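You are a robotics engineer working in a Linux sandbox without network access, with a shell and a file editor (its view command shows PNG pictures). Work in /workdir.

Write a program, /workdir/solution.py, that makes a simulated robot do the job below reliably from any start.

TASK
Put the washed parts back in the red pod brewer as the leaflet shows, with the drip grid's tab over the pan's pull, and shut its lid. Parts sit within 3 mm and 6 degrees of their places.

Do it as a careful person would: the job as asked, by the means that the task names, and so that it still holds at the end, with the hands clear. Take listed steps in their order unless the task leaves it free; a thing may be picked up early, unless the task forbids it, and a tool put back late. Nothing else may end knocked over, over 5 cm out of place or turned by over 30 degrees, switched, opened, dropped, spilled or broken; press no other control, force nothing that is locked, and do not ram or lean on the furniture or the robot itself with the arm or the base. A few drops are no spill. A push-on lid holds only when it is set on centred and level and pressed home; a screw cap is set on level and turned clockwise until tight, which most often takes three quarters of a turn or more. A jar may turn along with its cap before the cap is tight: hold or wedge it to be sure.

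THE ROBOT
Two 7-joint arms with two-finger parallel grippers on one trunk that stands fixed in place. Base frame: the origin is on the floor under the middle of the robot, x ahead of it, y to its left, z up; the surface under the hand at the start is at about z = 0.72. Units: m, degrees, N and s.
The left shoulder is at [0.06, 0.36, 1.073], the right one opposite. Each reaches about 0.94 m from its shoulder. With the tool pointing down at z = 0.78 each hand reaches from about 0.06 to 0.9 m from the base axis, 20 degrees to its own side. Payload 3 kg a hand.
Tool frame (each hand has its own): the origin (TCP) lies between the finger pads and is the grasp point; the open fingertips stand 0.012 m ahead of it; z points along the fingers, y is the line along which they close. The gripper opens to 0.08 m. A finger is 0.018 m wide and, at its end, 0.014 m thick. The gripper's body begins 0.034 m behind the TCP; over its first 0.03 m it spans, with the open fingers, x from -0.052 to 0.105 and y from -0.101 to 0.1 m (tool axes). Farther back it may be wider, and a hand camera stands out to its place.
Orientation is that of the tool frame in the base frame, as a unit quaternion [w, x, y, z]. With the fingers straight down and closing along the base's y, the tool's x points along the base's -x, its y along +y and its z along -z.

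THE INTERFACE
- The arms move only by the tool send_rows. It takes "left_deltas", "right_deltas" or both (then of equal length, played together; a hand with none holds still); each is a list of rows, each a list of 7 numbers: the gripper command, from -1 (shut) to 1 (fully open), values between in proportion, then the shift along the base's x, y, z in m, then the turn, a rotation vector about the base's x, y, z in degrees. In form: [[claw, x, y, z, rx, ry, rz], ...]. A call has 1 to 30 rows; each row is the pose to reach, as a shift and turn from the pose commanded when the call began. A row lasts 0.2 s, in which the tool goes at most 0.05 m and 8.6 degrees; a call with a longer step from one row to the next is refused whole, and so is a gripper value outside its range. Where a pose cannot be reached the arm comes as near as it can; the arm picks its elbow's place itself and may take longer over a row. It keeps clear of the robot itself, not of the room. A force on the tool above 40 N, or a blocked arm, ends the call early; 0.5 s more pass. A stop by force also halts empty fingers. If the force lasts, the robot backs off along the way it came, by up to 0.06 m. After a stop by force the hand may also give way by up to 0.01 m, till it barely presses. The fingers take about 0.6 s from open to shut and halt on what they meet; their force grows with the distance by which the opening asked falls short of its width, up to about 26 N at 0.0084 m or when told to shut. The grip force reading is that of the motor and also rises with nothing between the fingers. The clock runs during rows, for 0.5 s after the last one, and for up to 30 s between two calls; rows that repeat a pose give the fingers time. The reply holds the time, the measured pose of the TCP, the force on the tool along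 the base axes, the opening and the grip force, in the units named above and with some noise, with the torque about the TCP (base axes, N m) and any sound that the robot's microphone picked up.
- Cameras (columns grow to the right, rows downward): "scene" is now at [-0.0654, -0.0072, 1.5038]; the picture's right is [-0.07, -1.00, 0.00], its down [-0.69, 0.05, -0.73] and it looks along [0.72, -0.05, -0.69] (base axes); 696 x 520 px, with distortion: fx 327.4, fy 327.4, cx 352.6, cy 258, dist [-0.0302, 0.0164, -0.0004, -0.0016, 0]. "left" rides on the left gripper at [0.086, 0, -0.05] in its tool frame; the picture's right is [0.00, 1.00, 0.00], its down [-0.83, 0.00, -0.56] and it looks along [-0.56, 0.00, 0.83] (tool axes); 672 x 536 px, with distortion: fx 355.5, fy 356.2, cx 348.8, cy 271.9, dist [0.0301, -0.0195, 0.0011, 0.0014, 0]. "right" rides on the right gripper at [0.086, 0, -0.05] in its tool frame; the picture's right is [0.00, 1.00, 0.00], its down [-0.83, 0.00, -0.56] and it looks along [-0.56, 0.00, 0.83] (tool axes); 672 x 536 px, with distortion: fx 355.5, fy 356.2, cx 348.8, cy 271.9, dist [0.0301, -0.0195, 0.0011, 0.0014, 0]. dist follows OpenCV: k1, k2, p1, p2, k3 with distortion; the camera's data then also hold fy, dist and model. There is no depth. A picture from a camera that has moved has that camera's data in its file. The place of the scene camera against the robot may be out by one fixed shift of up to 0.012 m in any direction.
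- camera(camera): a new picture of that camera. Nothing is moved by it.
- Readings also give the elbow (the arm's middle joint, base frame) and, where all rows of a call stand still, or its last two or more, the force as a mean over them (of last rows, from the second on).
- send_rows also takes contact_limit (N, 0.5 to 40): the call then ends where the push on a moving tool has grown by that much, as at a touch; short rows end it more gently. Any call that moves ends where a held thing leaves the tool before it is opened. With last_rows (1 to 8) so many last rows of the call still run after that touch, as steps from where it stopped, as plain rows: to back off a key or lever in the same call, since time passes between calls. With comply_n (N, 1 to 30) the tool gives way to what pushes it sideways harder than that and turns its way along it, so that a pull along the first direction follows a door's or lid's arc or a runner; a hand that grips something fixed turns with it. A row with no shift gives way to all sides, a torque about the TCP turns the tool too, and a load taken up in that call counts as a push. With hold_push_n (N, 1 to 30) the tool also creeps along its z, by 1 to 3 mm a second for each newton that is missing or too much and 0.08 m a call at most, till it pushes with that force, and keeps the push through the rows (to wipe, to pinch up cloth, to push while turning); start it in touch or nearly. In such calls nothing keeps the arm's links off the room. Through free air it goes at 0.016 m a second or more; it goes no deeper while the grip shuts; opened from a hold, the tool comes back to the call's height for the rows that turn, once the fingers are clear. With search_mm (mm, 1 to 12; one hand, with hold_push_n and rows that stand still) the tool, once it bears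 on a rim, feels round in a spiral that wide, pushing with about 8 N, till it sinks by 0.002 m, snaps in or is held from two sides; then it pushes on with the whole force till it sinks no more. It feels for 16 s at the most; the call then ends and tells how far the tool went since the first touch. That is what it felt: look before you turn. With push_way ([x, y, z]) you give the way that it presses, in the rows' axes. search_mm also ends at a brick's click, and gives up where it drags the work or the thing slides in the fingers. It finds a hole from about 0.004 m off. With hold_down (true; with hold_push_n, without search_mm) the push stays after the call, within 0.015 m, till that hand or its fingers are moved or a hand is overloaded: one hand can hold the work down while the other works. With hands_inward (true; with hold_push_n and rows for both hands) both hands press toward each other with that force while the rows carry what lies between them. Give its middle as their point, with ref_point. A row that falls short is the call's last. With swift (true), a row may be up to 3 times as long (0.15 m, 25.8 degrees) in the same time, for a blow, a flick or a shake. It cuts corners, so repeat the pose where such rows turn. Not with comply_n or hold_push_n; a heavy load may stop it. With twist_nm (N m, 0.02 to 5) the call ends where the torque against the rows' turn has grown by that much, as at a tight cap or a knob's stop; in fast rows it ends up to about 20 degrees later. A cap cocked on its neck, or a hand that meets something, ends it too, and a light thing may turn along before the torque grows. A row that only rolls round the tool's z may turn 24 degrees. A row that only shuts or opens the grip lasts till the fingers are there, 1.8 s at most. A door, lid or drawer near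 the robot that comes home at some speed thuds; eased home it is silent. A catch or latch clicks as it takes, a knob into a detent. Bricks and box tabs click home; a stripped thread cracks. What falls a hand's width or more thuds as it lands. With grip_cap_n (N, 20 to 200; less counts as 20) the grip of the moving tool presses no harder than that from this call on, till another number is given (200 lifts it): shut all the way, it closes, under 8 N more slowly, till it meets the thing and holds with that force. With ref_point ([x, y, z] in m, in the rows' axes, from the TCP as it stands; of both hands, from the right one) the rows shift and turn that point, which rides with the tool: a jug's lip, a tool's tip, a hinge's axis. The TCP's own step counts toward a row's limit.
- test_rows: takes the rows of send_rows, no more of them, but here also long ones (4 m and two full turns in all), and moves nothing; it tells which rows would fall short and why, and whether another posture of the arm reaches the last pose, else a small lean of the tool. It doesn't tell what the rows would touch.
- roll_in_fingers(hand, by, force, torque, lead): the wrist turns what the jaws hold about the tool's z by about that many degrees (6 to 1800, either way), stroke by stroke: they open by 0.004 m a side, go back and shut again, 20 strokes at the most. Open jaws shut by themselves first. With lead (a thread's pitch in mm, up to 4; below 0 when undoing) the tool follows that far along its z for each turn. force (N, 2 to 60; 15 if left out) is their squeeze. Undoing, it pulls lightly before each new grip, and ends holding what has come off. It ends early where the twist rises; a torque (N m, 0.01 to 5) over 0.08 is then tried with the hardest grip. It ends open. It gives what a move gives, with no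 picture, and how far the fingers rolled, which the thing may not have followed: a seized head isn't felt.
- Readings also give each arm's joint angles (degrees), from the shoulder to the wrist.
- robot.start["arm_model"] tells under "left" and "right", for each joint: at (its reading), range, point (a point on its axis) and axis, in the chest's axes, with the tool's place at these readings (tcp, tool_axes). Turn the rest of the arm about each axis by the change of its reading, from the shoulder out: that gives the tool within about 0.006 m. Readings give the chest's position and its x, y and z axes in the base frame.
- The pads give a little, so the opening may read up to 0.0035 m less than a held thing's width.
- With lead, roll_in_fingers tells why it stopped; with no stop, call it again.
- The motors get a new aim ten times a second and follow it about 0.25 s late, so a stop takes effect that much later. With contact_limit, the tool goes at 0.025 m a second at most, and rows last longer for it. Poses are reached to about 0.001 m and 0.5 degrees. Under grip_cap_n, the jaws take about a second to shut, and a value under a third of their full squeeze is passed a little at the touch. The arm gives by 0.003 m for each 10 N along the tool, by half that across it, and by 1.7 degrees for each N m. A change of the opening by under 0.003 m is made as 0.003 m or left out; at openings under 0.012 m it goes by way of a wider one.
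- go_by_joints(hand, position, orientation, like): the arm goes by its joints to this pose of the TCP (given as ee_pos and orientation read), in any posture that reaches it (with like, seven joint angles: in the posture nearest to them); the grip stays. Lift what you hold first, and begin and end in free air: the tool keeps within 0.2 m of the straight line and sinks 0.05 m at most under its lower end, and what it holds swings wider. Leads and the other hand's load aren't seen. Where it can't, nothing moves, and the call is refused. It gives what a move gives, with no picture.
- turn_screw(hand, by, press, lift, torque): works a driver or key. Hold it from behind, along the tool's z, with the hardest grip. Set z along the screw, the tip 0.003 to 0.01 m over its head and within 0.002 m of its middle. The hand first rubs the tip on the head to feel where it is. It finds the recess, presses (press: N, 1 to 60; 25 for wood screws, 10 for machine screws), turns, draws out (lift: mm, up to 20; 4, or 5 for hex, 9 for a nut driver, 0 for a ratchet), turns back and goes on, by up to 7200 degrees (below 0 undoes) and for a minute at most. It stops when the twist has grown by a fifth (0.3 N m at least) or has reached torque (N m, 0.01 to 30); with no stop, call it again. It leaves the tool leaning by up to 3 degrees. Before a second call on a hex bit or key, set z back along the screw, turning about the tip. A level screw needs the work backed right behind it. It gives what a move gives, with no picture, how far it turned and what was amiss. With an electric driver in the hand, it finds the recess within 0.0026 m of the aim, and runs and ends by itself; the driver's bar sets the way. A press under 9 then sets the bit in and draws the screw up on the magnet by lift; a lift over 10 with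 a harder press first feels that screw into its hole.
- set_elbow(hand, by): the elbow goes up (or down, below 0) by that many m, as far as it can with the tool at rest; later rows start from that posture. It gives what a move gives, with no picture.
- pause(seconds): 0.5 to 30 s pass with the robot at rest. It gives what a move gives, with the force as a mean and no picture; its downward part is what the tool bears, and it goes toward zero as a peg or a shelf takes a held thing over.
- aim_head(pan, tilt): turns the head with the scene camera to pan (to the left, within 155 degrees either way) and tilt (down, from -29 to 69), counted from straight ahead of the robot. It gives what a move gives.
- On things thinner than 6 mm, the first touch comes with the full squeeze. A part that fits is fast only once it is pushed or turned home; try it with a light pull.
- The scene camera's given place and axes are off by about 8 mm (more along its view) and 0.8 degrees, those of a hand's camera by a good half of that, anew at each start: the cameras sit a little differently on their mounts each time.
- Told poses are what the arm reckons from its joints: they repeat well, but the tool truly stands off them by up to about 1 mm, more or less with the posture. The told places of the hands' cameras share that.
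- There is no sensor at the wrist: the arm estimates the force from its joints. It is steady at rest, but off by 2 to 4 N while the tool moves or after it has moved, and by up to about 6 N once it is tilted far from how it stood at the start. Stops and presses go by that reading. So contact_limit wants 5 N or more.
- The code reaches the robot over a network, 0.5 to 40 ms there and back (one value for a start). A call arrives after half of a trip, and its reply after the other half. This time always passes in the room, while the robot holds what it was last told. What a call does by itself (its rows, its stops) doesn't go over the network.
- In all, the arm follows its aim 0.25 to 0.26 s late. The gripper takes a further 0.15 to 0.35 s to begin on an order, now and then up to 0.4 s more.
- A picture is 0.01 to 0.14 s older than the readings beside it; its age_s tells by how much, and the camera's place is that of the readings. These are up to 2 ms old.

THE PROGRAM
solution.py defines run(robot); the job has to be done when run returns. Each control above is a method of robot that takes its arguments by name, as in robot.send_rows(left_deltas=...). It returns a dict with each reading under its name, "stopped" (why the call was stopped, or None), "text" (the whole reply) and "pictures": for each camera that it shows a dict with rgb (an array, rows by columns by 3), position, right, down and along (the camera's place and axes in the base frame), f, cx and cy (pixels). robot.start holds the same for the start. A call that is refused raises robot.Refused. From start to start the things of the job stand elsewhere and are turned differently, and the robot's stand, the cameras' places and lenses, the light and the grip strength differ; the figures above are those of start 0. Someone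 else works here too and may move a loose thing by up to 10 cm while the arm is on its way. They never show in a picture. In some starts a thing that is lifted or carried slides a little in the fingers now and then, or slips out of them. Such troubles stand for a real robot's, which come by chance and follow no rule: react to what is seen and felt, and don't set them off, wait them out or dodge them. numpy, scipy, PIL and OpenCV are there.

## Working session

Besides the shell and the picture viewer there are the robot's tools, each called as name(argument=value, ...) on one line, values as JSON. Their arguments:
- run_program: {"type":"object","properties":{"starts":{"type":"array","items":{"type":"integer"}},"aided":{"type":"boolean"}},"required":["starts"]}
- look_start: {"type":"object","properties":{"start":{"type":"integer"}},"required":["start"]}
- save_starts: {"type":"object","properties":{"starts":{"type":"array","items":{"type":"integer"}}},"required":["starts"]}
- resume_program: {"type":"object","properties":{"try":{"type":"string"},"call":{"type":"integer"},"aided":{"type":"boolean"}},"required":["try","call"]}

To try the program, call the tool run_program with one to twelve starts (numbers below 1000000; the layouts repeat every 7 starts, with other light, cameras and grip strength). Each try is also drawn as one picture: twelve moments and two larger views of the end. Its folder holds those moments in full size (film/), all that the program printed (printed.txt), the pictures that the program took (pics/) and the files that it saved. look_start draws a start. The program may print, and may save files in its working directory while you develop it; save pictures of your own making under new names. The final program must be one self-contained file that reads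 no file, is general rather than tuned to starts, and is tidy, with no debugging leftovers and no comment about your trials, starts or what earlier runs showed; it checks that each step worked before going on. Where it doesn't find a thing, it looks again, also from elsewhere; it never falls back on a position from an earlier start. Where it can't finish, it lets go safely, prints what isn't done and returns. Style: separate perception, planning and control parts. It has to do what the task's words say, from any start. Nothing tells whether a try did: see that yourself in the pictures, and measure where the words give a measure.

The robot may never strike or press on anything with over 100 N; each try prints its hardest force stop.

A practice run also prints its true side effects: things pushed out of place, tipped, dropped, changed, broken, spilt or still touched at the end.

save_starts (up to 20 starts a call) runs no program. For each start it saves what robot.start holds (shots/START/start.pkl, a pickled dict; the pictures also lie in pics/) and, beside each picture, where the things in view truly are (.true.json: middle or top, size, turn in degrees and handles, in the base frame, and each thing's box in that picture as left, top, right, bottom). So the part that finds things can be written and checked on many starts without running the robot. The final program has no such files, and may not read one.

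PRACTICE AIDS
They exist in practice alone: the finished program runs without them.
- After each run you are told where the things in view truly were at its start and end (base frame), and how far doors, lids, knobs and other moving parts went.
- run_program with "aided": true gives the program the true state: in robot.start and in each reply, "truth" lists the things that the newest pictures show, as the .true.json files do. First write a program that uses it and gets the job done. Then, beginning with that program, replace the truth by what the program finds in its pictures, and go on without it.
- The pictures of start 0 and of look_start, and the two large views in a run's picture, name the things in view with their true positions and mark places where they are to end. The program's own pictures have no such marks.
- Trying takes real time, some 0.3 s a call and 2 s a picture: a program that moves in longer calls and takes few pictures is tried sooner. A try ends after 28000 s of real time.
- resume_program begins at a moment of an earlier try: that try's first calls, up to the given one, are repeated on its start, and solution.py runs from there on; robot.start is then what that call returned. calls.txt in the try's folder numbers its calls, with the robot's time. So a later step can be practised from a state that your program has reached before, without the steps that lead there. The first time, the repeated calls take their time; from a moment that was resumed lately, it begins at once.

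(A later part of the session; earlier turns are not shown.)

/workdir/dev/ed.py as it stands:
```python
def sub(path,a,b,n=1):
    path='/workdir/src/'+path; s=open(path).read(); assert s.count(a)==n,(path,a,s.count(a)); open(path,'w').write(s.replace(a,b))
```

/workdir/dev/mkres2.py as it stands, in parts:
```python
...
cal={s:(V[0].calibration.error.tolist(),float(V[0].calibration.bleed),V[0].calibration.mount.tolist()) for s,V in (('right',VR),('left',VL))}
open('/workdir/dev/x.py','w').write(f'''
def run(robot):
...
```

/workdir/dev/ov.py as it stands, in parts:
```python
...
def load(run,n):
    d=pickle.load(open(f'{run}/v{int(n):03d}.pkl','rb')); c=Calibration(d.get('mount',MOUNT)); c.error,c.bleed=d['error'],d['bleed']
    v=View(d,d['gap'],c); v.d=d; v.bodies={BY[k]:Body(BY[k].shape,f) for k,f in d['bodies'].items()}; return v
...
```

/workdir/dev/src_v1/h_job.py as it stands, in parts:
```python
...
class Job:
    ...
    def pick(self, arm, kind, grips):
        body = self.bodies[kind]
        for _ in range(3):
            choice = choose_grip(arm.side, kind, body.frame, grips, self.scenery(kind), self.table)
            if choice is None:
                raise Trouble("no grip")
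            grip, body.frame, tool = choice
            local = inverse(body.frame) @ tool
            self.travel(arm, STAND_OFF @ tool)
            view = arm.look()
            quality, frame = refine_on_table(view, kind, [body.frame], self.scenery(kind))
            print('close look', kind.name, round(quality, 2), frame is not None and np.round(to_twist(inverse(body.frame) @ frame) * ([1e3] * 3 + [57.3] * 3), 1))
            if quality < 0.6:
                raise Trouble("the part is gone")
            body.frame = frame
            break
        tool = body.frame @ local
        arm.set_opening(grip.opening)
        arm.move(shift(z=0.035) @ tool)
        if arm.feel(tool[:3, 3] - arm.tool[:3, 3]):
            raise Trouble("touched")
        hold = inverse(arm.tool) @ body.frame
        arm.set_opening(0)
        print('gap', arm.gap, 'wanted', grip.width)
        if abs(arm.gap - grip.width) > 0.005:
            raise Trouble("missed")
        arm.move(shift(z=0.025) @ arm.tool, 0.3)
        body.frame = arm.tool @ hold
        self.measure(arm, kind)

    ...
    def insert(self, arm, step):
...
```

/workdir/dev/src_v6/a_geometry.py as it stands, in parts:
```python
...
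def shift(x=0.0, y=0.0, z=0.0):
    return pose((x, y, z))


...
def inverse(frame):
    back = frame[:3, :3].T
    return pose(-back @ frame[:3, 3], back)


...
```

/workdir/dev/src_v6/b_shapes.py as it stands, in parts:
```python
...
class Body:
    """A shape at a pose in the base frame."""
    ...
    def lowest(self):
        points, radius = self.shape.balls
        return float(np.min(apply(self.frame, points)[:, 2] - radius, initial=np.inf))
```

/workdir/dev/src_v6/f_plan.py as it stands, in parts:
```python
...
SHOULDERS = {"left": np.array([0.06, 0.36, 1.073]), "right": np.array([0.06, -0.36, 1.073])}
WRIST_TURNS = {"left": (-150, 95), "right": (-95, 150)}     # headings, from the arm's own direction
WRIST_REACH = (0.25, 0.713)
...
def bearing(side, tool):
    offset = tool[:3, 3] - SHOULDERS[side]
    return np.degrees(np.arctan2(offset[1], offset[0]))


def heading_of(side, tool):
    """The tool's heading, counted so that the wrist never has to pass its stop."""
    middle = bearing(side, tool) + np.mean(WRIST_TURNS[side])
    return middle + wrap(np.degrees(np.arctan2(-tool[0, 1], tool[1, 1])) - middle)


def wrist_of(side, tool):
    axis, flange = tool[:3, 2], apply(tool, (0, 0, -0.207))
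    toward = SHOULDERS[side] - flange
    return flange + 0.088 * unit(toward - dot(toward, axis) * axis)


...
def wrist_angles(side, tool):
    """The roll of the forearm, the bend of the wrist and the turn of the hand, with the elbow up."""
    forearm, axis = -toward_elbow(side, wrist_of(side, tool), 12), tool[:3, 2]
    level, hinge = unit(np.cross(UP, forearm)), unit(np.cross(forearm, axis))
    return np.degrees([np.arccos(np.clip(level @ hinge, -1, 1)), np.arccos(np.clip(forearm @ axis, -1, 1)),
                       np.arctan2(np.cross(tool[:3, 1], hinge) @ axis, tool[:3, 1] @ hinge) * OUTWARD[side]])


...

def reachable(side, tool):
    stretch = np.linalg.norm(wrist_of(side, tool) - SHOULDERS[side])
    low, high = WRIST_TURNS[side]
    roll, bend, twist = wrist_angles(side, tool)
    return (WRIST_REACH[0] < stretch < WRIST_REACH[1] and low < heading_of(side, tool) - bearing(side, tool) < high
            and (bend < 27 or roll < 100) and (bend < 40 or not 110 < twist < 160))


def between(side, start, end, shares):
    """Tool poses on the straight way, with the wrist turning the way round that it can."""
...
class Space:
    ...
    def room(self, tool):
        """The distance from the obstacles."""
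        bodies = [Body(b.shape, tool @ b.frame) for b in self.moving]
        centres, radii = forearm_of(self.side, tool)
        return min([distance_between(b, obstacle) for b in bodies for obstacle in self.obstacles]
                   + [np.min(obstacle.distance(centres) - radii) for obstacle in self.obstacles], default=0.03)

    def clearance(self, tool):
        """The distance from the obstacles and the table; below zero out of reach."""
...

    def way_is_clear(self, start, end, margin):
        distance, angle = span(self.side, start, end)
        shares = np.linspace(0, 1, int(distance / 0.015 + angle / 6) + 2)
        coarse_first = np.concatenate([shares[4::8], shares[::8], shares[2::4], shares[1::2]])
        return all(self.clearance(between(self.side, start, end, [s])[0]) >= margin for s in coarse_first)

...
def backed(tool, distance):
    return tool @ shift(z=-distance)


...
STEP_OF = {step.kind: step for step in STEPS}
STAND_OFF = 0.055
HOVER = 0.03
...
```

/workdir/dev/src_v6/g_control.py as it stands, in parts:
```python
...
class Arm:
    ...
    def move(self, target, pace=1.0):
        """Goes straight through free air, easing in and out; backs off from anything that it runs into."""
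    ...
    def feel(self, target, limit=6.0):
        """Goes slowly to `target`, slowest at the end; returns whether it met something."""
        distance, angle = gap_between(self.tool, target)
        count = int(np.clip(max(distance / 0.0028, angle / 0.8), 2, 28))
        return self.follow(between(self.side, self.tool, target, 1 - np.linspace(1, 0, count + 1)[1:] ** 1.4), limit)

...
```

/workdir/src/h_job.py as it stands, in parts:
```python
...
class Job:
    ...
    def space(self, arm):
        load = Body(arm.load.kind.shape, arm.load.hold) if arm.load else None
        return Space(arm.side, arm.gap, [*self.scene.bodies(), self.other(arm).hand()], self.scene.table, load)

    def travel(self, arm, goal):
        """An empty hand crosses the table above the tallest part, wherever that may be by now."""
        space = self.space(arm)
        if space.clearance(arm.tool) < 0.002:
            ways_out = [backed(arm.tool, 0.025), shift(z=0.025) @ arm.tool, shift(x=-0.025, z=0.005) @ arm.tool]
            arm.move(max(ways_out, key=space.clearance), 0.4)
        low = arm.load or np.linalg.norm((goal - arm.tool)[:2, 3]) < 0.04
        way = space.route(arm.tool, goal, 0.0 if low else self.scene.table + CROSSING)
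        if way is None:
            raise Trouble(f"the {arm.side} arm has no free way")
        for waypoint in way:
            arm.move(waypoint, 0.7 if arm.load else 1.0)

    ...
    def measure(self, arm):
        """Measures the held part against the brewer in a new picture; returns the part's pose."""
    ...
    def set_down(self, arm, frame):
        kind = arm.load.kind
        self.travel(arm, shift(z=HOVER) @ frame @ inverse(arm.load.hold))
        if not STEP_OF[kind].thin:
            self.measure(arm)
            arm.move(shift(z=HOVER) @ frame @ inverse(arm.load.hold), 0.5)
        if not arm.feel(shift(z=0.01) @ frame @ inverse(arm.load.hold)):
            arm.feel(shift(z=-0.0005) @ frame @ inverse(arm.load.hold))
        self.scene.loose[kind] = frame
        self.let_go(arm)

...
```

```bash
cd /workdir && grep -n -A22 "PLAN tank cover" runs/045_start3007/log.txt | cut -c1-260 | head -70; awk '$1>=236 && $1<=325' runs/045_start3007/joints.txt | cut -c1-200
```

```text
84:PLAN tank cover at (0.9151,-0.2281,0.7201) yaw -92.5 tilt 0: ('tank cover', 'right', 'w 0.011 heading 40 lean 37 stop', '(0.7077,-0.3021,0.7200) yaw 0.0 tilt 0') 1.6s
85-[v41 t=249] follow tank cover True 1.00 [-0.5 -0.4 -0.5  0. ]
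86-[v42 t=252] follow tank cover True 0.84 [ 0.1 -0.1  0.5  0.2]
87-  feel False [-1.   0.6 -1. ] short [-0.4  0.2  0.4]
88-  gap 0.0114 25.1
89-[v43 t=262] (brewer 0.00 [0. 0. 0.]) held 0.59 hold [10.   0.   3.9  0.   9.2  0.4] at [-110.7 -198.1 -143.2    0.8    9.   -11.8] ERR [ 6.6  1.1 -8.4] tilt 9.0/0
90-  feel False [-0.2  0.2  1. ] short [ 1.2  0.2 17. ]
91-  feel False [-1.2  0.9  0.3] short [ 1.3  0.  22.8]
92-<<short right 42 mm 0.1 deg goal (0.6742,-0.3022,0.8196) yaw -179.6 tilt 135 heading 0 stretch 0.442 [20.7, 46.9, -16.4, 123.2, -3.7, -33.2, 17.8] >>
93-<<short right 31 mm 0.5 deg goal (0.6742,-0.3022,0.8196) yaw -179.6 tilt 135 heading 0 stretch 0.442 [19.6, 44.5, -14.7, 125.4, -2.2, -32.8, 15.2] >>
94-<<short right 24 mm 0.5 deg goal (0.6742,-0.3022,0.8196) yaw -179.6 tilt 135 heading 0 stretch 0.442 [19.9, 43.2, -14.9, 126.8, -2.1, -32.8, 15.0] >>
95-Setback: the right arm fell short.
96-Setback: the right arm has no free way.
97-<<short right 25 mm 0.4 deg goal (0.6585,-0.3016,0.8425) yaw -179.7 tilt 136 heading 0 stretch 0.419 [19.0, 38.4, -12.4, 131.5, 2.5, -32.9, 9.7] >>
98-Setback: the right arm has no free way.
99-Setback: the right arm has no free way.
100-Setback: the right arm has no free way.
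101-Setback: the right arm has no free way.
102-Setback: the right arm has no free way.
103-[v44 t=288] track True 0.90 (0.7071,-0.0019,0.7202) yaw 12.1 tilt 0
104-
105:PLAN tank cover at (0.7077,-0.3021,0.7200) yaw 0.0 tilt 0: ('tank cover', 'right', 'w 0.047 heading 90 lean 30 stop', None) 0.3s
106-UNWIND right
107-[v45 t=300] follow tank cover True 0.97 [-3.1  0.8 -0.8 -0.1]
108-[v46 t=303] follow tank cover True 0.96 [-0.1  1.   0.2  0. ]
109-  feel False [ 1.   0.2 -0.6] short [-0.3  0.  -0.3]
110-  gap 0.0494 25.0
111-TRY tank cover
112-[v47 t=317] (brewer 0.25 [0. 0. 0.]) held 0.59 hold [-0.8 -0.1 -0.6  0.1 -0.2 -0.5] at [ 1.   1.1 24.  -0.1  0.2 -0.4] ERR [ 1.1  1.2 -0.2] tilt 0.3/0
113-  feel False [-0.6  0.4 -1.1] short [-0.3 -0.6  0.7]
114-[v48 t=320] (brewer 0.21 [0. 0. 0.]) held 0.65 hold [-0.8 -0.1 -0.6  0.1 -0.2 -0.5] at [ 0.3 -0.4 12.6 -0.1  0.2 -0.5] ERR [0.7 1.6 0.4] tilt 0.3/0
115-  feel False [-0.5 -0.3 -1.9] short [-1.7 -0.4 -0.3]
116-[v49 t=322] (brewer 0.20 [0. 0. 0.]) held 0.62 hold [-0.8 -0.1 -0.6  0.1 -0.2 -0.5] at [-0.5 -0.  11.2  0.3  0.1  0.1] ERR [0.8 1.6 0.1] tilt 0.3/0
117-  feel False [-0.3  1.1  0.3] short [-0.7  0.1  1.6]
118-[v50 t=325] (brewer 0.25 [0. 0. 0.]) held 0.57 hold [-0.6 -0.  -0.1  0.1 -0.4 -0.5] at [ 0.2  0.1 -0.1  0.1 -0.   0.1] ERR [ 0.5  1.  -0.2] tilt 0.1/0
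119-  feel True [-0.5  0.7 -1.1] short [-0.1  0.2  5.3]
120-  press 12 [-3.9 -0.1 12.2] z 0.9261
121-<<short right 9 mm 0.2 deg goal (0.7660,-0.0799,0.9481) yaw -78.0 tilt 162 heading 102 stretch 0.666 [15.0, 45.6, 4.4, 71.2, 16.6, 62.3, -91.6] >>
122-[v51 t=343] (brewer 0.90 [ 0.4  0.2 -0.3]) placed tank cover 0.91 [ 0.  -1.   0.4  0.   0.   0.2] ERR [ 0.9  1.  -0.1] tilt 0.0/0
123-placed tank cover 0.92 [ 0.1 -0.7  0.1  0.  -0.   0.1] ERR [ 0.9  1.3 -0.5] tilt 0.0/0
124-
125-PLAN pod holder at (0.7331,0.1204,0.7198) yaw -0.6 tilt 0: ('pod holder', 'left', 'w 0.051 heading -46 lean 15 stop', None) 0.4s
126-[v52 t=354] follow pod holder True 1.00 [-0.5  0.1  0.   0.2]
127-[v53 t=356] follow pod holder True 1.00 [-0.1  0.1  0.  -0.1]
236 v39 right [ 0.77 -0.08  0.9 ] h 102 lean 14 [11.6, 49.3, 10.4, 71.8, 7.7, 57.4, -87.4] [0.3439, -0.2861, 1.2171] [-3.3 -1.4 22. ]
237 v39 right [ 0.77 -0.08  0.9 ] h 102 lean 15 [11.4, 48.6, 10.6, 71.9, 7.8, 58.5, -87.2] [0.342, -0.287, 1.221] [ 0.2  0.4 -0.3]
238 v39 right [ 0.77 -0.08  0.92] h 102 lean 15 [11.4, 47.5, 10.7, 71.6, 7.6, 59.3, -87.0] [0.3391, -0.2879, 1.227] [-0.4  1.  -1.8]
240 v39 right [ 0.77 -0.09  0.95] h 102 lean 15 [10.6, 45.2, 10.9, 71.3, 7.6, 62.0, -87.0] [0.3342, -0.293, 1.238] [-0.4  0.2 -0.5]
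242 v39 right [ 0.77 -0.09  0.95] h 102 lean 15 [10.6, 45.2, 10.9, 71.2, 7.6, 62.1, -87.0] [0.3342, -0.293, 1.238] [-0.9  0.2 -0.5]
248 v40 right [ 0.89 -0.25  0.91] h 39 lean 37 [0.0, 52.2, 9.2, 73.6, 30.9, 26.9, -60.1] [0.36, -0.3471, 1.202] [-0.3 -0.8 -0.6]
249 v40 right [ 0.89 -0.25  0.91] h 39 lean 37 [0.0, 52.2, 9.2, 73.6, 30.9, 26.9, -60.1] [0.36, -0.3471, 1.202] [-0.1 -0.8 -0.5]
252 v41 right [ 0.89 -0.25  0.79] h 39 lean 37 [-1.3, 66.3, 12.6, 66.2, 31.1, 20.9, -65.2] [0.3821, -0.3489, 1.1257] [-0.3  0.  -1.1]
253 v42 right [ 0.9  -0.24  0.77] h 40 lean 37 [0.7, 72.9, 11.5, 56.9, 29.4, 23.3, -63.1] [0.3859, -0.339, 1.0892] [-0.4  0.2 -0.8]
256 v42 right [ 0.92 -0.23  0.75] h 40 lean 37 [3.3, 82.6, 9.7, 42.0, 26.9, 27.9, -58.8] [0.3829, -0.328, 1.0329] [-1.   0.6 -1. ]
258 v42 right [ 0.92 -0.23  0.75] h 40 lean 37 [3.3, 82.8, 9.6, 41.4, 26.8, 28.2, -58.7] [0.3821, -0.3282, 1.0321] [-1.1  0.7  0.5]
259 v42 right [ 0.92 -0.23  0.77] h 40 lean 37 [2.8, 78.2, 9.8, 47.0, 27.3, 27.2, -59.1] [0.385, -0.3301, 1.0578] [-0.3 -2.1 -0.5]
262 v42 right [ 0.71 -0.3   0.78] h 0 lean 37 [-12.5, 50.2, 29.6, 113.7, 49.5, -29.6, -54.2] [0.3511, -0.3831, 1.2202] [-0.9  0.  -1.6]
265 v43 right [ 0.71 -0.3   0.79] h 0 lean 45 [16.0, 47.0, -10.6, 121.8, 1.0, -32.6, 10.6] [0.3392, -0.295, 1.229] [-0.2  0.   1.2]
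266 v43 right [ 0.71 -0.3   0.79] h 0 lean 45 [15.9, 47.5, -10.5, 121.2, 1.1, -32.6, 10.4] [0.3409, -0.2949, 1.2269] [-0.2  0.2  1. ]
267 v43 right [ 0.71 -0.3   0.78] h 0 lean 45 [15.8, 48.2, -10.4, 120.8, 1.2, -32.9, 10.5] [0.3431, -0.295, 1.2231] [-1.2  0.9  0.3]
269 v43 right [ 0.71 -0.3   0.78] h 0 lean 45 [15.8, 48.3, -10.4, 120.8, 1.2, -32.9, 10.5] [0.3431, -0.295, 1.2231] [-1.2  0.8  0.7]
270 v43 right [ 0.7  -0.3   0.79] h 0 lean 45 [20.7, 46.9, -16.4, 123.2, -3.7, -33.2, 17.8] [0.3351, -0.2809, 1.231] [-0.1 -0.2 -0.7]
271 v43 right [ 0.7 -0.3  0.8] h 0 lean 45 [19.6, 44.5, -14.7, 125.4, -2.2, -32.8, 15.2] [0.3291, -0.286, 1.2419] [-1.  -0.5 -0.6]
272 v43 right [ 0.69 -0.3   0.81] h 0 lean 45 [19.9, 43.2, -14.9, 126.8, -2.1, -32.8, 15.0] [0.3249, -0.286, 1.249] [-0.4 -0.3  0.7]
273 v43 right [ 0.68 -0.3   0.82] h 0 lean 44 [18.2, 38.3, -11.9, 131.6, 1.4, -33.1, 10.0] [0.3121, -0.295, 1.2711] [-0.1  1.  -0.4]
274 v43 right [ 0.68 -0.3   0.82] h -0 lean 44 [19.0, 38.4, -12.4, 131.5, 2.5, -32.9, 9.7] [0.311, -0.292, 1.27] [-0.2  1.  -0.8]
276 v43 right [ 0.66 -0.3   0.84] h 0 lean 44 [21.6, 34.0, -15.2, 136.1, 0.0, -32.5, 11.7] [0.294, -0.291, 1.29] [-1.1 -0.2  0. ]
277 v43 right [ 0.64 -0.3   0.86] h 0 lean 44 [22.9, 29.6, -16.1, 140.5, 0.8, -32.4, 10.6] [0.2761, -0.293, 1.3089] [-0.8 -0.9 -0.1]
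279 v43 right [ 0.62 -0.3   0.88] h 0 lean 44 [24.5, 25.1, -17.0, 144.6, 2.0, -32.1, 9.3] [0.2571, -0.297, 1.326] [-0.1  0.3  0.1]
281 v43 right [ 0.61 -0.3   0.9 ] h 0 lean 44 [26.5, 20.4, -18.2, 148.7, 3.7, -31.4, 7.4] [0.2361, -0.301, 1.3422] [-1.1 -0.2  0.7]
282 v43 right [ 0.59 -0.3   0.92] h 0 lean 44 [29.0, 15.3, -19.6, 152.4, 6.5, -30.3, 4.7] [0.2121, -0.3071, 1.3569] [-0.3 -0.6  0.9]
284 v43 right [ 0.59 -0.3   0.94] h 0 lean 44 [31.5, 10.6, -21.3, 153.0, 10.2, -26.4, 0.6] [0.189, -0.316, 1.37] [-0.2 -0.6 -0.1]
288 v43 right [ 0.58 -0.26  1.09] h -0 lean 7 [94.1, 25.8, -93.6, 112.4, 26.1, 78.9, -8.7] [0.133, -0.2219, 1.36] [-0.8  0.1 -1.3]
291 v44 right [ 0.67 -0.44  1.03] h 20 lean 0 [50.5, 29.2, -66.8, 105.6, 29.6, 65.5, -46.8] [0.234, -0.2671, 1.3329] [-0.9  1.1  0. ]
298 v44 right [ 0.71 -0.33  0.91] h 90 lean 30 [-9.3, 30.2, 6.3, 102.4, 33.6, 54.7, -115.4] [0.2881, -0.3881, 1.305] [ 0.6 -1.  -0.9]
300 v44 right [ 0.71 -0.33  0.91] h 90 lean 30 [-9.3, 30.2, 6.3, 102.4, 33.6, 54.7, -115.4] [0.2881, -0.3881, 1.305] [ 0.7 -0.9 -1. ]
303 v45 right [ 0.7  -0.33  0.8 ] h 90 lean 30 [-10.2, 41.9, 8.1, 101.2, 35.9, 45.3, -121.5] [0.33, -0.396, 1.2531] [-0.6  1.  -1.3]
304 v46 right [ 0.7  -0.32  0.77] h 90 lean 30 [-9.4, 44.9, 8.9, 100.3, 36.3, 42.9, -121.7] [0.3391, -0.3932, 1.2401] [ 0.6 -0.2 -1.8]
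307 v46 right [ 0.7  -0.3   0.75] h 90 lean 30 [-8.3, 48.0, 9.4, 99.0, 36.6, 40.5, -121.1] [0.3479, -0.3877, 1.2241] [ 1.   0.2 -0.6]
308 v46 right [ 0.7  -0.3   0.75] h 90 lean 30 [-8.3, 48.0, 9.4, 99.0, 36.6, 40.5, -121.1] [0.3479, -0.3877, 1.2241] [ 1.2  0.3 -0.5]
310 v46 right [ 0.7  -0.3   0.77] h 90 lean 30 [-8.4, 45.4, 9.4, 100.3, 36.2, 41.6, -120.1] [0.3409, -0.3882, 1.2368] [-0.3  0.  -2.2]
312 v46 right [ 0.73 -0.19  0.77] h 90 lean 30 [1.0, 50.7, 9.9, 91.2, 35.3, 40.2, -110.1] [0.3561, -0.3411, 1.21] [-0.3  0.2 -3.1]
315 v46 right [ 0.74 -0.19  0.94] h 96 lean 30 [0.8, 34.5, 8.4, 91.8, 30.2, 57.0, -105.4] [0.3061, -0.345, 1.2868] [ 0.6  0.2 -1. ]
317 v46 right [ 0.77 -0.09  0.94] h 101 lean 30 [8.1, 46.5, 10.5, 72.4, 25.1, 62.3, -97.6] [0.34, -0.305, 1.2319] [-0.1 -0.7 -1.1]
320 v47 right [ 0.77 -0.09  0.93] h 101 lean 30 [7.9, 47.2, 10.6, 72.8, 25.2, 61.3, -98.1] [0.342, -0.3049, 1.2282] [-0.6  0.4 -1.1]
322 v48 right [ 0.77 -0.09  0.92] h 101 lean 30 [7.6, 47.2, 10.9, 73.0, 25.5, 61.3, -98.9] [0.3419, -0.307, 1.2282] [-0.5 -0.3 -1.9]
325 v49 right [ 0.77 -0.09  0.91] h 102 lean 30 [7.9, 48.1, 10.8, 73.1, 25.2, 60.2, -99.2] [0.345, -0.305, 1.224] [-0.3  1.1  0.3]
```

```bash
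cd /workdir && cat dev/ed.py && grep -n "reachable" src/*.py && cat > /tmp/e1.py <<'E'
import sys; sys.path.insert(0,'/workdir/dev')
from ed import sub
sub('f_plan.py','''def reachable(side, tool):
    stretch = np.linalg.norm(wrist_of(side, tool) - SHOULDERS[side])
    low, high = WRIST_TURNS[side]
    roll, bend, twist = wrist_angles(side, tool)
    return (WRIST_REACH[0] < stretch < WRIST_REACH[1] and low < heading_of(side, tool) - bearing(side, tool) < high
            and (bend < 27 or roll < 100) and (bend < 40 or not 110 < twist < 160))
''','''def reach_to_spare(side, tool):
    """How far the arm is from the nearest of its limits at this pose, roughly in degrees."""
    stretch = np.linalg.norm(wrist_of(side, tool) - SHOULDERS[side])
    heading, (low, high) = heading_of(side, tool) - bearing(side, tool), WRIST_TURNS[side]
    roll, bend, twist = wrist_angles(side, tool)
    return min(200 * (stretch - WRIST_REACH[0]), 200 * (WRIST_REACH[1] - stretch), heading - low, high - heading,
               max(27 - bend, 100 - roll), max(40 - bend, 110 - twist, twist - 160))


def reachable(side, tool):
    return reach_to_spare(side, tool) > 0
''')
sub('f_plan.py','''    def way_is_clear(self, start, end, margin):
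''','''    def way_out(self, tool):
        """A short step out of a tight spot, or back from the edge of the arm's reach."""
        steps = [backed(tool, 0.025), shift(z=0.025) @ tool, shift(x=-0.025, z=0.005) @ tool]
        return max(steps, key=lambda to: (self.clearance(to), min(self.room(to), 0.002), reach_to_spare(self.side, to)))

    def way_is_clear(self, start, end, margin):
''')
sub('h_job.py','''        if space.clearance(arm.tool) < 0.002:
            ways_out = [backed(arm.tool, 0.025), shift(z=0.025) @ arm.tool, shift(x=-0.025, z=0.005) @ arm.tool]
            arm.move(max(ways_out, key=space.clearance), 0.4)
''','''        for _ in range(3):
            if space.clearance(arm.tool) < 0.002:
                arm.move(space.way_out(arm.tool), 0.4)
''')
sub('h_job.py','''        kind = arm.load.kind
        self.travel(arm, shift(z=HOVER) @ frame @ inverse(arm.load.hold))
        if not STEP_OF[kind].thin:
            self.measure(arm)
            arm.move(shift(z=HOVER) @ frame @ inverse(arm.load.hold), 0.5)
        if not arm.feel(shift(z=0.01) @ frame @ inverse(arm.load.hold)):
            arm.feel(shift(z=-0.0005) @ frame @ inverse(arm.load.hold))
        self.scene.loose[kind] = frame
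''','''        """Sets the held part on the table; where it has turned in the fingers, as level as the wrist allows."""
        kind, tool = arm.load.kind, frame @ inverse(arm.load.hold)
        self.travel(arm, shift(z=HOVER) @ tool)
        if not STEP_OF[kind].thin:
            self.measure(arm)
            options = between(arm.side, frame @ inverse(arm.load.hold), tool, np.linspace(0, 1, 6))
            tool = next((option for option in options if reachable(arm.side, option)), tool)
            arm.move(shift(z=HOVER) @ tool, 0.5)
        if not arm.feel(shift(z=0.01) @ tool):
            arm.feel(shift(z=self.scene.table - Body(kind.shape, tool @ arm.load.hold).lowest() - 0.0005) @ tool)
        self.scene.loose[kind] = frame
''')
E
grep -n "def lowest" -A6 src/b_shapes.py; sed -n 420,520p src/f_plan.py
```

```text
def sub(path,a,b,n=1):
    path='/workdir/src/'+path; s=open(path).read(); assert s.count(a)==n,(path,a,s.count(a)); open(path,'w').write(s.replace(a,b))
src/f_plan.py:73:def reachable(side, tool):
src/f_plan.py:138:        if not reachable(self.side, tool):
src/f_plan.py:448:        if not all(reachable(step.side, tool) for tool in (*tools, backed(tools[-1], STAND_OFF))):
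src/f_plan.py:451:    return reachable("left", lid_tool(scene, LID_OPEN))
src/f_plan.py:475:    return next((tool for tool in options if reachable(side, tool)), options[-1])
147:    def lowest(self):
148-        points, radius = self.shape.balls
149-        return float(np.min(apply(self.frame, points)[:, 2] - radius, initial=np.inf))
150-
151-
    for other in [other for other in STEPS if other.kind in later.loose]:
        frame = later.loose[other.kind]
        if not any(feasible_grips(other.side, other.kind, frame, [grip], obstacles, later.table)
                   for grip in other.grips + moving_grips(other, frame)):
            return plan_access(other, scene)
    return None


def plan_transfer(step, scene, variant=0):
    """The next move for a step: to clear its way, to put its part in, or to get a better grip on it.

    Each `variant` takes the next best grip for putting the part in.
    """
    clearing = plan_clearing(scene, step, step.grips[0], [scene.place(step) @ offset for offset in step.way])
    clearing = clearing or plan_ahead(step, scene)
    if clearing:
        return clearing
    kind = step.kind
    options = feasible_grips(step.side, kind, scene.loose[kind], step.grips, scene.bodies(kind), scene.table)
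    return Transfer(kind, step.side, *options[variant % len(options)]) if options else plan_access(step, scene)


def is_within_reach(scene, brewer, spare):
    """Whether the hands could do every step with the brewer at this pose, or `spare` farther off."""
    scene = copy.copy(scene)
    scene.brewer = shift(x=spare) @ brewer
    for step in STEPS:
        tools = [scene.place(step) @ offset @ step.grips[0].tool for offset in step.way]
        if not all(reachable(step.side, tool) for tool in (*tools, backed(tools[-1], STAND_OFF))):
            return False
        scene = scene.after(step)
    return reachable("left", lid_tool(scene, LID_OPEN))


def plan_drawing(scene):
    """Where to draw a brewer that stands out of reach, by less than 5 cm and 30 degrees; None if it stays."""
    if is_within_reach(scene, scene.brewer, 0.005):
        return None
    obstacles, middle = scene.bodies(BREWER, LID), scene.brewer @ pose(BREWER.middle)
    for spare, (distance, yaw), heading in itertools.product(
            (0.015, 0.005, 0), ((0.02, 0), (0.03, -3), (0.04, -6), (0.04, -12), (0.042, -20)), (0, 20, -20)):
        pull = turn("z", heading) @ shift(x=-distance) @ turn("z", -heading)
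        goal = pull @ middle @ turn("z", yaw) @ pose(-BREWER.middle)
        if (is_within_reach(scene, goal, spare)
                and all(distance_between(Body(BREWER.shape, goal), b) > 0.008 for b in obstacles)
                and all(room_for("right", RAIL, frame @ RAIL.tool, obstacles, scene.table) > 0.004
                        for frame in (scene.brewer, goal))):
            return goal
    return None


def vantage(side, scene, point, distance, heading, lean):
    """A pose for looking at a point of the brewer, brought round toward the robot as far as the reach demands."""
    target, heading = apply(scene.brewer, point), yaw_of(scene.brewer) + heading
    options = [looking_at(target, distance, heading * (1 - s), lean + 25 * s) for s in np.linspace(0, 1, 11)]
    return next((tool for tool in options if reachable(side, tool)), options[-1])


def close_views(side, scene, point):
    """Poses for a closer look at a point on the table, from as many sides as the hand has room for."""
    space = Space(side, 0.08, scene.bodies(), scene.table)
    for heading in (0, -45, 45):
        options = (looking_at(point, distance, heading, lean) for distance in (0.28, 0.36) for lean in (-10, 5, 20))
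        yield from itertools.islice((tool for tool in options
                                     if tool[2, 3] > scene.table + CROSSING and space.clearance(tool) > 0.015), 1)


def side_view(scene):
    """The right hand's pose for watching the pan and the grid go in."""
    return vantage("right", scene, (-0.075, 0, 0.04), 0.39, 82, 20)


def lid_view(scene, heading):
    """The left hand's pose for seeing the lid at any angle, with the brewer under it."""
    return vantage("left", scene, (-0.02, 0, 0.2), 0.30, heading, 25)


def lid_tool(scene, angle):
    """The tool pose that holds the lid's handle by its sides, with the lid open by `angle`."""
    handle = apply(HINGE @ turn("y", angle), HANDLE)
    return scene.brewer @ tool_pose(handle, 0, np.interp(angle, (0, LID_OPEN), (15, 30)))


def lid_angle(scene, tool):
    """How far the lid is open, with its handle in the hand at `tool`."""
    x, _, z = (inverse(scene.brewer @ HINGE) @ tool)[:3, 3]
    return max(float(np.degrees(np.arctan2(z, -x))), 0.0)
```

```bash
cd /workdir && python3 - <<'E'
s=open('/tmp/e1.py').read()
i=s.index("''','''        \"\"\"Sets the held part")
s=s[:i]+"""''','''        kind, tool = arm.load.kind, frame @ inverse(arm.load.hold)
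        self.travel(arm, shift(z=HOVER) @ tool)
        if not STEP_OF[kind].thin:
            self.measure(arm)
            tool = levelling(arm.side, Body(kind.shape, arm.load.hold), frame, tool)
            arm.move(shift(z=HOVER) @ tool, 0.5)
        if not arm.feel(shift(z=0.01) @ tool):
            arm.feel(shift(z=-0.0005) @ tool)
        self.scene.loose[kind] = frame
''')
sub('f_plan.py','''class Transfer:
''','''def levelling(side, load, frame, planned):
    \"\"\"The tool pose that sets down a load which has turned in the fingers, as near `frame` as the wrist allows.\"\"\"
    options = between(side, frame @ inverse(load.frame), planned, np.linspace(0, 1, 6))
    tool = next((tool for tool in options if all(reachable(side, backed(tool, d)) for d in (0, STAND_OFF))), planned)
    return shift(z=Body(load.shape, frame).lowest() - Body(load.shape, tool @ load.frame).lowest()) @ tool


class Transfer:
''')
"""
open('/tmp/e1.py','w').write(s)
E
python3 /tmp/e1.py && bash dev/build.sh && awk 'length>120' src/*.py; grep -n "def set_down" -A14 src/h_job.py
```

```text
181:    def set_down(self, arm, frame):
182-        kind, tool = arm.load.kind, frame @ inverse(arm.load.hold)
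183-        self.travel(arm, shift(z=HOVER) @ tool)
184-        if not STEP_OF[kind].thin:
185-            self.measure(arm)
186-            tool = levelling(arm.side, Body(kind.shape, arm.load.hold), frame, tool)
187-            arm.move(shift(z=HOVER) @ tool, 0.5)
188-        if not arm.feel(shift(z=0.01) @ tool):
189-            arm.feel(shift(z=-0.0005) @ tool)
190-        self.scene.loose[kind] = frame
191-        self.let_go(arm)
192-
193-    def empty_hands(self):
194-        for arm in [arm for arm in self.arms.values() if arm.load]:
195-            load = arm.load
```

run_program(starts=[3007,3013,3014,3015,3016,3017,3018,3019,3020,3021,3022,3023], aided=true)

```text
start 3007: the program ran to its end; ended at 463 s after 239 calls; force stops 0; side effects: none; picture: runs/046_start3007/film.png
truly, at the start (base frame, m): red pod brewer middle [0.714, -0.038, 0.833], turned -78.0 degrees; pod holder middle [0.733, 0.121, 0.752], turned -91.0 degrees; slim water tank middle [0.835, -0.437, 0.8], turned -80.0 degrees; water filter middle [0.717, -0.214, 0.793], turned -69.0 degrees; tank cover middle [0.915, -0.229, 0.733], turned -3.0 degrees; black drip pan middle [0.679, 0.223, 0.733], turned -91.0 degrees; drip grid middle [0.84, 0.257, 0.73], turned -65.0 degrees; red pod brewer lid middle [0.736, 0.004, 0.992], turned to 105.0 degrees (shut 0.0, open 105.0)
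truly, at the end (base frame, m): red pod brewer middle [0.712, -0.037, 0.833], turned -78.0 degrees; slim water tank middle [0.764, -0.085, 0.812], turned -78.0 degrees; water filter middle [0.765, -0.085, 0.809], turned -11.0 degrees; tank cover middle [0.764, -0.085, 0.898], turned -78.0 degrees; black drip pan middle [0.64, -0.017, 0.745], turned -78.0 degrees; drip grid middle [0.653, -0.014, 0.762], turned -78.0 degrees; red pod brewer lid middle [0.669, -0.01, 0.939], turned to -0.0 degrees (shut 0.0, open 105.0)
truly, parts that move: red pod brewer lid turns from 0 (shut) to 105 (open) degrees: 105 at the start, -0 to 105 on the way, -0 at the end
[287s v44] Setback: the tank cover has been moved.
[351s v52] Setback: the left arm has no free way.
[458s v62] All parts are in place and the lid is shut.

start 3013: the program ran to its end; ended at 433 s after 224 calls; force stops 0; side effects: none; picture: runs/046_start3013/film.png
truly, at the start (base frame, m): red pod brewer middle [0.695, -0.084, 0.833], turned -98.0 degrees; pod holder middle [0.621, 0.108, 0.752], turned -101.0 degrees; slim water tank middle [0.725, -0.427, 0.8], turned -71.0 degrees; water filter middle [0.663, -0.326, 0.793], turned -111.0 degrees; tank cover middle [0.839, -0.3, 0.733], turned 5.0 degrees; black drip pan middle [0.764, 0.122, 0.733], turned -104.0 degrees; drip grid middle [0.894, 0.28, 0.73], turned -85.0 degrees; red pod brewer lid middle [0.73, -0.053, 0.992], turned to 105.0 degrees (shut 0.0, open 105.0)
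truly, at the end (base frame, m): red pod brewer middle [0.691, -0.084, 0.833], turned -98.0 degrees; slim water tank middle [0.723, -0.146, 0.812], turned -98.0 degrees; water filter middle [0.724, -0.147, 0.809], turned -74.0 degrees; tank cover middle [0.723, -0.146, 0.898], turned 82.0 degrees; black drip pan middle [0.63, -0.04, 0.745], turned -98.0 degrees; drip grid middle [0.643, -0.042, 0.762], turned -98.0 degrees; red pod brewer lid middle [0.66, -0.043, 0.939], turned to -0.0 degrees (shut 0.0, open 105.0)
truly, parts that move: red pod brewer lid turns from 0 (shut) to 105 (open) degrees: 105 at the start, -0 to 105 on the way, -0 at the end
[428s v59] All parts are in place and the lid is shut.

start 3014: the program ran to its end; ended at 449 s after 224 calls; force stops 0; side effects: none; picture: runs/046_start3014/film.png
truly, at the start (base frame, m): red pod brewer middle [0.714, -0.038, 0.833], turned -78.0 degrees; pod holder middle [0.733, 0.121, 0.752], turned -91.0 degrees; slim water tank middle [0.835, -0.437, 0.8], turned -80.0 degrees; water filter middle [0.717, -0.214, 0.793], turned -69.0 degrees; tank cover middle [0.915, -0.229, 0.733], turned -3.0 degrees; black drip pan middle [0.679, 0.223, 0.733], turned -91.0 degrees; drip grid middle [0.84, 0.257, 0.73], turned -65.0 degrees; red pod brewer lid middle [0.736, 0.004, 0.992], turned to 105.0 degrees (shut 0.0, open 105.0)
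truly, at the end (base frame, m): red pod brewer middle [0.71, -0.038, 0.833], turned -77.0 degrees; slim water tank middle [0.762, -0.086, 0.812], turned -78.0 degrees; water filter middle [0.763, -0.086, 0.809], turned -12.0 degrees; tank cover middle [0.762, -0.086, 0.898], turned -77.0 degrees; black drip pan middle [0.638, -0.018, 0.745], turned -77.0 degrees; drip grid middle [0.651, -0.015, 0.762], turned -77.0 degrees; red pod brewer lid middle [0.667, -0.011, 0.939], turned to -0.0 degrees (shut 0.0, open 105.0)
truly, parts that move: red pod brewer lid turns from 0 (shut) to 105 (open) degrees: 105 at the start, -0 to 105 on the way, -0 at the end
[295s v44] Setback: the tank cover has been moved.
[445s v59] All parts are in place and the lid is shut.

start 3015: the program ran to its end; ended at 511 s after 248 calls; force stops 0; side effects: none; picture: runs/046_start3015/film.png
truly, at the start (base frame, m): red pod brewer middle [0.704, -0.041, 0.833], turned -74.0 degrees; pod holder middle [0.632, 0.13, 0.752], turned -78.0 degrees; slim water tank middle [0.868, -0.406, 0.8], turned -82.0 degrees; water filter middle [0.666, -0.281, 0.793], turned -121.0 degrees; tank cover middle [0.775, -0.283, 0.733], turned -26.0 degrees; black drip pan middle [0.648, 0.262, 0.733], turned -104.0 degrees; drip grid middle [0.83, 0.17, 0.73], turned -73.0 degrees; red pod brewer lid middle [0.723, 0.002, 0.992], turned to 105.0 degrees (shut 0.0, open 105.0)
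truly, at the end (base frame, m): red pod brewer middle [0.701, -0.041, 0.833], turned -74.0 degrees; slim water tank middle [0.756, -0.085, 0.812], turned -74.0 degrees; water filter middle [0.756, -0.085, 0.809], turned -58.0 degrees; tank cover middle [0.757, -0.085, 0.898], turned 106.0 degrees; black drip pan middle [0.627, -0.025, 0.745], turned -74.0 degrees; drip grid middle [0.64, -0.021, 0.762], turned -74.0 degrees; red pod brewer lid middle [0.656, -0.016, 0.939], turned to 0.0 degrees (shut 0.0, open 105.0)
truly, parts that move: red pod brewer lid turns from 0 (shut) to 105 (open) degrees: 105 at the start, -0 to 105 on the way, 0 at the end
[100s v12] Setback: the drip pan slipped out of the fingers.
[506s v64] All parts are in place and the lid is shut.

start 3016: the program ran to its end; ended at 445 s after 209 calls; force stops 0; side effects: none; picture: runs/046_start3016/film.png
truly, at the start (base frame, m): red pod brewer middle [0.684, -0.066, 0.833], turned -71.0 degrees; pod holder middle [0.701, 0.114, 0.752], turned -90.0 degrees; slim water tank middle [0.728, -0.404, 0.8], turned -83.0 degrees; water filter middle [0.724, -0.275, 0.793], turned -65.0 degrees; tank cover middle [0.843, -0.29, 0.733], turned -10.0 degrees; black drip pan middle [0.632, 0.22, 0.733], turned -85.0 degrees; drip grid middle [0.826, 0.32, 0.73], turned -94.0 degrees; red pod brewer lid middle [0.701, -0.022, 0.992], turned to 105.0 degrees (shut 0.0, open 105.0)
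truly, at the end (base frame, m): red pod brewer middle [0.683, -0.067, 0.833], turned -70.0 degrees; slim water tank middle [0.74, -0.109, 0.812], turned -70.0 degrees; water filter middle [0.741, -0.108, 0.809], turned -2.0 degrees; tank cover middle [0.739, -0.108, 0.898], turned 110.0 degrees; black drip pan middle [0.608, -0.057, 0.745], turned -70.0 degrees; drip grid middle [0.621, -0.052, 0.762], turned -70.0 degrees; red pod brewer lid middle [0.636, -0.046, 0.939], turned to -0.0 degrees (shut 0.0, open 105.0)
truly, parts that move: red pod brewer lid turns from 0 (shut) to 105 (open) degrees: 105 at the start, -0 to 105 on the way, -0 at the end
[440s v56] All parts are in place and the lid is shut.

start 3017: the program ran to its end; ended at 668 s after 293 calls; force stops 0; side effects: none; picture: runs/046_start3017/film.png
truly, at the start (base frame, m): red pod brewer middle [0.713, -0.042, 0.833], turned -75.0 degrees; pod holder middle [0.706, 0.12, 0.752], turned -86.0 degrees; slim water tank middle [0.731, -0.411, 0.8], turned -80.0 degrees; water filter middle [0.627, -0.216, 0.793], turned -94.0 degrees; tank cover middle [0.784, -0.245, 0.733], turned 18.0 degrees; black drip pan middle [0.634, 0.218, 0.733], turned -91.0 degrees; drip grid middle [0.854, 0.172, 0.73], turned -89.0 degrees; red pod brewer lid middle [0.733, 0.0, 0.992], turned to 105.0 degrees (shut 0.0, open 105.0)
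truly, at the end (base frame, m): red pod brewer middle [0.711, -0.041, 0.833], turned -75.0 degrees; slim water tank middle [0.765, -0.087, 0.812], turned -75.0 degrees; water filter middle [0.765, -0.087, 0.809], turned 112.0 degrees; tank cover middle [0.766, -0.087, 0.898], turned 105.0 degrees; black drip pan middle [0.638, -0.024, 0.745], turned -75.0 degrees; drip grid middle [0.651, -0.021, 0.762], turned -75.0 degrees; pod brewer leaflet middle [1.025, 0.346, 0.853], turned -90.0 degrees; red pod brewer lid middle [0.666, -0.016, 0.939], turned to 0.0 degrees (shut 0.0, open 105.0)
truly, parts that move: red pod brewer lid turns from 0 (shut) to 105 (open) degrees: 105 at the start, 0 to 105 on the way, 0 at the end
[363s v46] Setback: the water filter slipped out of the fingers.
[506s v60] Setback: the tank cover slipped out of the fingers.
[664s v77] All parts are in place and the lid is shut.

start 3018: the program ran to its end; ended at 430 s after 223 calls; force stops 0; side effects: none; picture: runs/046_start3018/film.png
truly, at the start (base frame, m): red pod brewer middle [0.728, -0.026, 0.833], turned -96.0 degrees; pod holder middle [0.601, 0.131, 0.752], turned -106.0 degrees; slim water tank middle [0.862, -0.385, 0.8], turned -93.0 degrees; water filter middle [0.625, -0.242, 0.793], turned -53.0 degrees; tank cover middle [0.739, -0.252, 0.733], turned 19.0 degrees; black drip pan middle [0.672, 0.265, 0.733], turned -47.0 degrees; drip grid middle [0.841, 0.191, 0.73], turned -114.0 degrees; red pod brewer lid middle [0.762, 0.007, 0.992], turned to 105.0 degrees (shut 0.0, open 105.0)
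truly, at the end (base frame, m): red pod brewer middle [0.725, -0.025, 0.833], turned -96.0 degrees; slim water tank middle [0.759, -0.086, 0.812], turned -96.0 degrees; water filter middle [0.76, -0.087, 0.809], turned -16.0 degrees; tank cover middle [0.76, -0.086, 0.898], turned 84.0 degrees; black drip pan middle [0.662, 0.017, 0.745], turned -96.0 degrees; drip grid middle [0.676, 0.015, 0.762], turned -96.0 degrees; red pod brewer lid middle [0.692, 0.014, 0.939], turned to -0.0 degrees (shut 0.0, open 105.0)
truly, parts that move: red pod brewer lid turns from 0 (shut) to 105 (open) degrees: 105 at the start, -0 to 105 on the way, -0 at the end
[425s v60] All parts are in place and the lid is shut.

start 3019: the program ran to its end; ended at 454 s after 236 calls; force stops 0; side effects: none; picture: runs/046_start3019/film.png
truly, at the start (base frame, m): red pod brewer middle [0.679, -0.072, 0.833], turned -102.0 degrees; pod holder middle [0.588, 0.085, 0.752], turned -95.0 degrees; slim water tank middle [0.896, -0.402, 0.8], turned -109.0 degrees; water filter middle [0.643, -0.306, 0.793], turned -77.0 degrees; tank cover middle [0.759, -0.269, 0.733], turned 14.0 degrees; black drip pan middle [0.739, 0.191, 0.733], turned -99.0 degrees; drip grid middle [0.833, 0.331, 0.73], turned -62.0 degrees; red pod brewer lid middle [0.716, -0.043, 0.992], turned to 105.0 degrees (shut 0.0, open 105.0)
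truly, at the end (base frame, m): red pod brewer middle [0.675, -0.068, 0.833], turned -102.0 degrees; slim water tank middle [0.703, -0.134, 0.812], turned -102.0 degrees; water filter middle [0.703, -0.134, 0.809], turned -46.0 degrees; tank cover middle [0.704, -0.133, 0.898], turned -102.0 degrees; black drip pan middle [0.618, -0.018, 0.745], turned -102.0 degrees; drip grid middle [0.631, -0.021, 0.762], turned -102.0 degrees; red pod brewer lid middle [0.647, -0.025, 0.939], turned to -0.0 degrees (shut 0.0, open 105.0)
truly, parts that move: red pod brewer lid turns from 0 (shut) to 105 (open) degrees: 105 at the start, 0 to 105 on the way, -0 at the end
[448s v62] All parts are in place and the lid is shut.

start 3020: the program ran to its end; ended at 439 s after 221 calls; force stops 0; side effects: none; picture: runs/046_start3020/film.png
truly, at the start (base frame, m): red pod brewer middle [0.695, -0.084, 0.833], turned -98.0 degrees; pod holder middle [0.621, 0.108, 0.752], turned -101.0 degrees; slim water tank middle [0.725, -0.427, 0.8], turned -71.0 degrees; water filter middle [0.663, -0.326, 0.793], turned -111.0 degrees; tank cover middle [0.839, -0.3, 0.733], turned 5.0 degrees; black drip pan middle [0.764, 0.122, 0.733], turned -104.0 degrees; drip grid middle [0.894, 0.28, 0.73], turned -85.0 degrees; red pod brewer lid middle [0.73, -0.053, 0.992], turned to 105.0 degrees (shut 0.0, open 105.0)
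truly, at the end (base frame, m): red pod brewer middle [0.693, -0.084, 0.833], turned -97.0 degrees; slim water tank middle [0.725, -0.147, 0.812], turned -97.0 degrees; water filter middle [0.725, -0.147, 0.809], turned -75.0 degrees; tank cover middle [0.725, -0.147, 0.898], turned -97.0 degrees; black drip pan middle [0.631, -0.041, 0.745], turned -97.0 degrees; drip grid middle [0.644, -0.043, 0.762], turned -97.0 degrees; red pod brewer lid middle [0.661, -0.043, 0.939], turned to -0.0 degrees (shut 0.0, open 105.0)
truly, parts that move: red pod brewer lid turns from 0 (shut) to 105 (open) degrees: 105 at the start, -0 to 105 on the way, -0 at the end
[434s v58] All parts are in place and the lid is shut.

start 3021: the program ran to its end; ended at 584 s after 301 calls; force stops 0; side effects: none; picture: runs/046_start3021/film.png
truly, at the start (base frame, m): red pod brewer middle [0.714, -0.038, 0.833], turned -78.0 degrees; pod holder middle [0.733, 0.121, 0.752], turned -91.0 degrees; slim water tank middle [0.835, -0.437, 0.8], turned -80.0 degrees; water filter middle [0.717, -0.214, 0.793], turned -69.0 degrees; tank cover middle [0.915, -0.229, 0.733], turned -3.0 degrees; black drip pan middle [0.679, 0.223, 0.733], turned -91.0 degrees; drip grid middle [0.84, 0.257, 0.73], turned -65.0 degrees; red pod brewer lid middle [0.736, 0.004, 0.992], turned to 105.0 degrees (shut 0.0, open 105.0)
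truly, at the end (base frame, m): red pod brewer middle [0.712, -0.038, 0.833], turned -78.0 degrees; slim water tank middle [0.764, -0.085, 0.812], turned -78.0 degrees; water filter middle [0.764, -0.085, 0.809], turned -17.0 degrees; tank cover middle [0.763, -0.085, 0.898], turned -78.0 degrees; black drip pan middle [0.639, -0.017, 0.745], turned -78.0 degrees; drip grid middle [0.652, -0.015, 0.762], turned -78.0 degrees; red pod brewer lid middle [0.668, -0.01, 0.939], turned to -0.0 degrees (shut 0.0, open 105.0)
truly, parts that move: red pod brewer lid turns from 0 (shut) to 105 (open) degrees: 105 at the start, -0 to 105 on the way, -0 at the end
[109s v12] Setback: the drip pan slipped out of the fingers.
[376s v51] Setback: the tank cover slipped out of the fingers.
[469s v61] Setback: the left arm has no free way.
[579s v71] All parts are in place and the lid is shut.

start 3022: the program ran to its end; ended at 491 s after 237 calls; force stops 0; side effects: none; picture: runs/046_start3022/film.png
truly, at the start (base frame, m): red pod brewer middle [0.704, -0.041, 0.833], turned -74.0 degrees; pod holder middle [0.632, 0.13, 0.752], turned -78.0 degrees; slim water tank middle [0.868, -0.406, 0.8], turned -82.0 degrees; water filter middle [0.666, -0.281, 0.793], turned -121.0 degrees; tank cover middle [0.775, -0.283, 0.733], turned -26.0 degrees; black drip pan middle [0.648, 0.262, 0.733], turned -104.0 degrees; drip grid middle [0.83, 0.17, 0.73], turned -73.0 degrees; red pod brewer lid middle [0.723, 0.002, 0.992], turned to 105.0 degrees (shut 0.0, open 105.0)
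truly, at the end (base frame, m): red pod brewer middle [0.701, -0.041, 0.833], turned -74.0 degrees; slim water tank middle [0.756, -0.085, 0.812], turned -74.0 degrees; water filter middle [0.756, -0.085, 0.809], turned -58.0 degrees; tank cover middle [0.757, -0.085, 0.898], turned 106.0 degrees; black drip pan middle [0.627, -0.024, 0.745], turned -74.0 degrees; drip grid middle [0.64, -0.021, 0.762], turned -74.0 degrees; red pod brewer lid middle [0.655, -0.016, 0.939], turned to 0.0 degrees (shut 0.0, open 105.0)
truly, parts that move: red pod brewer lid turns from 0 (shut) to 105 (open) degrees: 105 at the start, -0 to 105 on the way, 0 at the end
[486s v61] All parts are in place and the lid is shut.

start 3023: the program ran to its end; ended at 436 s after 207 calls; force stops 0; side effects: none; picture: runs/046_start3023/film.png
truly, at the start (base frame, m): red pod brewer middle [0.684, -0.066, 0.833], turned -71.0 degrees; pod holder middle [0.701, 0.114, 0.752], turned -90.0 degrees; slim water tank middle [0.728, -0.404, 0.8], turned -83.0 degrees; water filter middle [0.724, -0.275, 0.793], turned -65.0 degrees; tank cover middle [0.843, -0.29, 0.733], turned -10.0 degrees; black drip pan middle [0.632, 0.22, 0.733], turned -85.0 degrees; drip grid middle [0.826, 0.32, 0.73], turned -94.0 degrees; red pod brewer lid middle [0.701, -0.022, 0.992], turned to 105.0 degrees (shut 0.0, open 105.0)
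truly, at the end (base frame, m): red pod brewer middle [0.683, -0.066, 0.833], turned -70.0 degrees; slim water tank middle [0.74, -0.107, 0.812], turned -71.0 degrees; water filter middle [0.74, -0.106, 0.809], turned -3.0 degrees; tank cover middle [0.74, -0.107, 0.898], turned 110.0 degrees; black drip pan middle [0.608, -0.055, 0.745], turned -70.0 degrees; drip grid middle [0.621, -0.052, 0.762], turned -70.0 degrees; red pod brewer lid middle [0.636, -0.044, 0.939], turned to -0.0 degrees (shut 0.0, open 105.0)
truly, parts that move: red pod brewer lid turns from 0 (shut) to 105 (open) degrees: 105 at the start, 0 to 105 on the way, -0 at the end
[432s v56] All parts are in place and the lid is shut.
```

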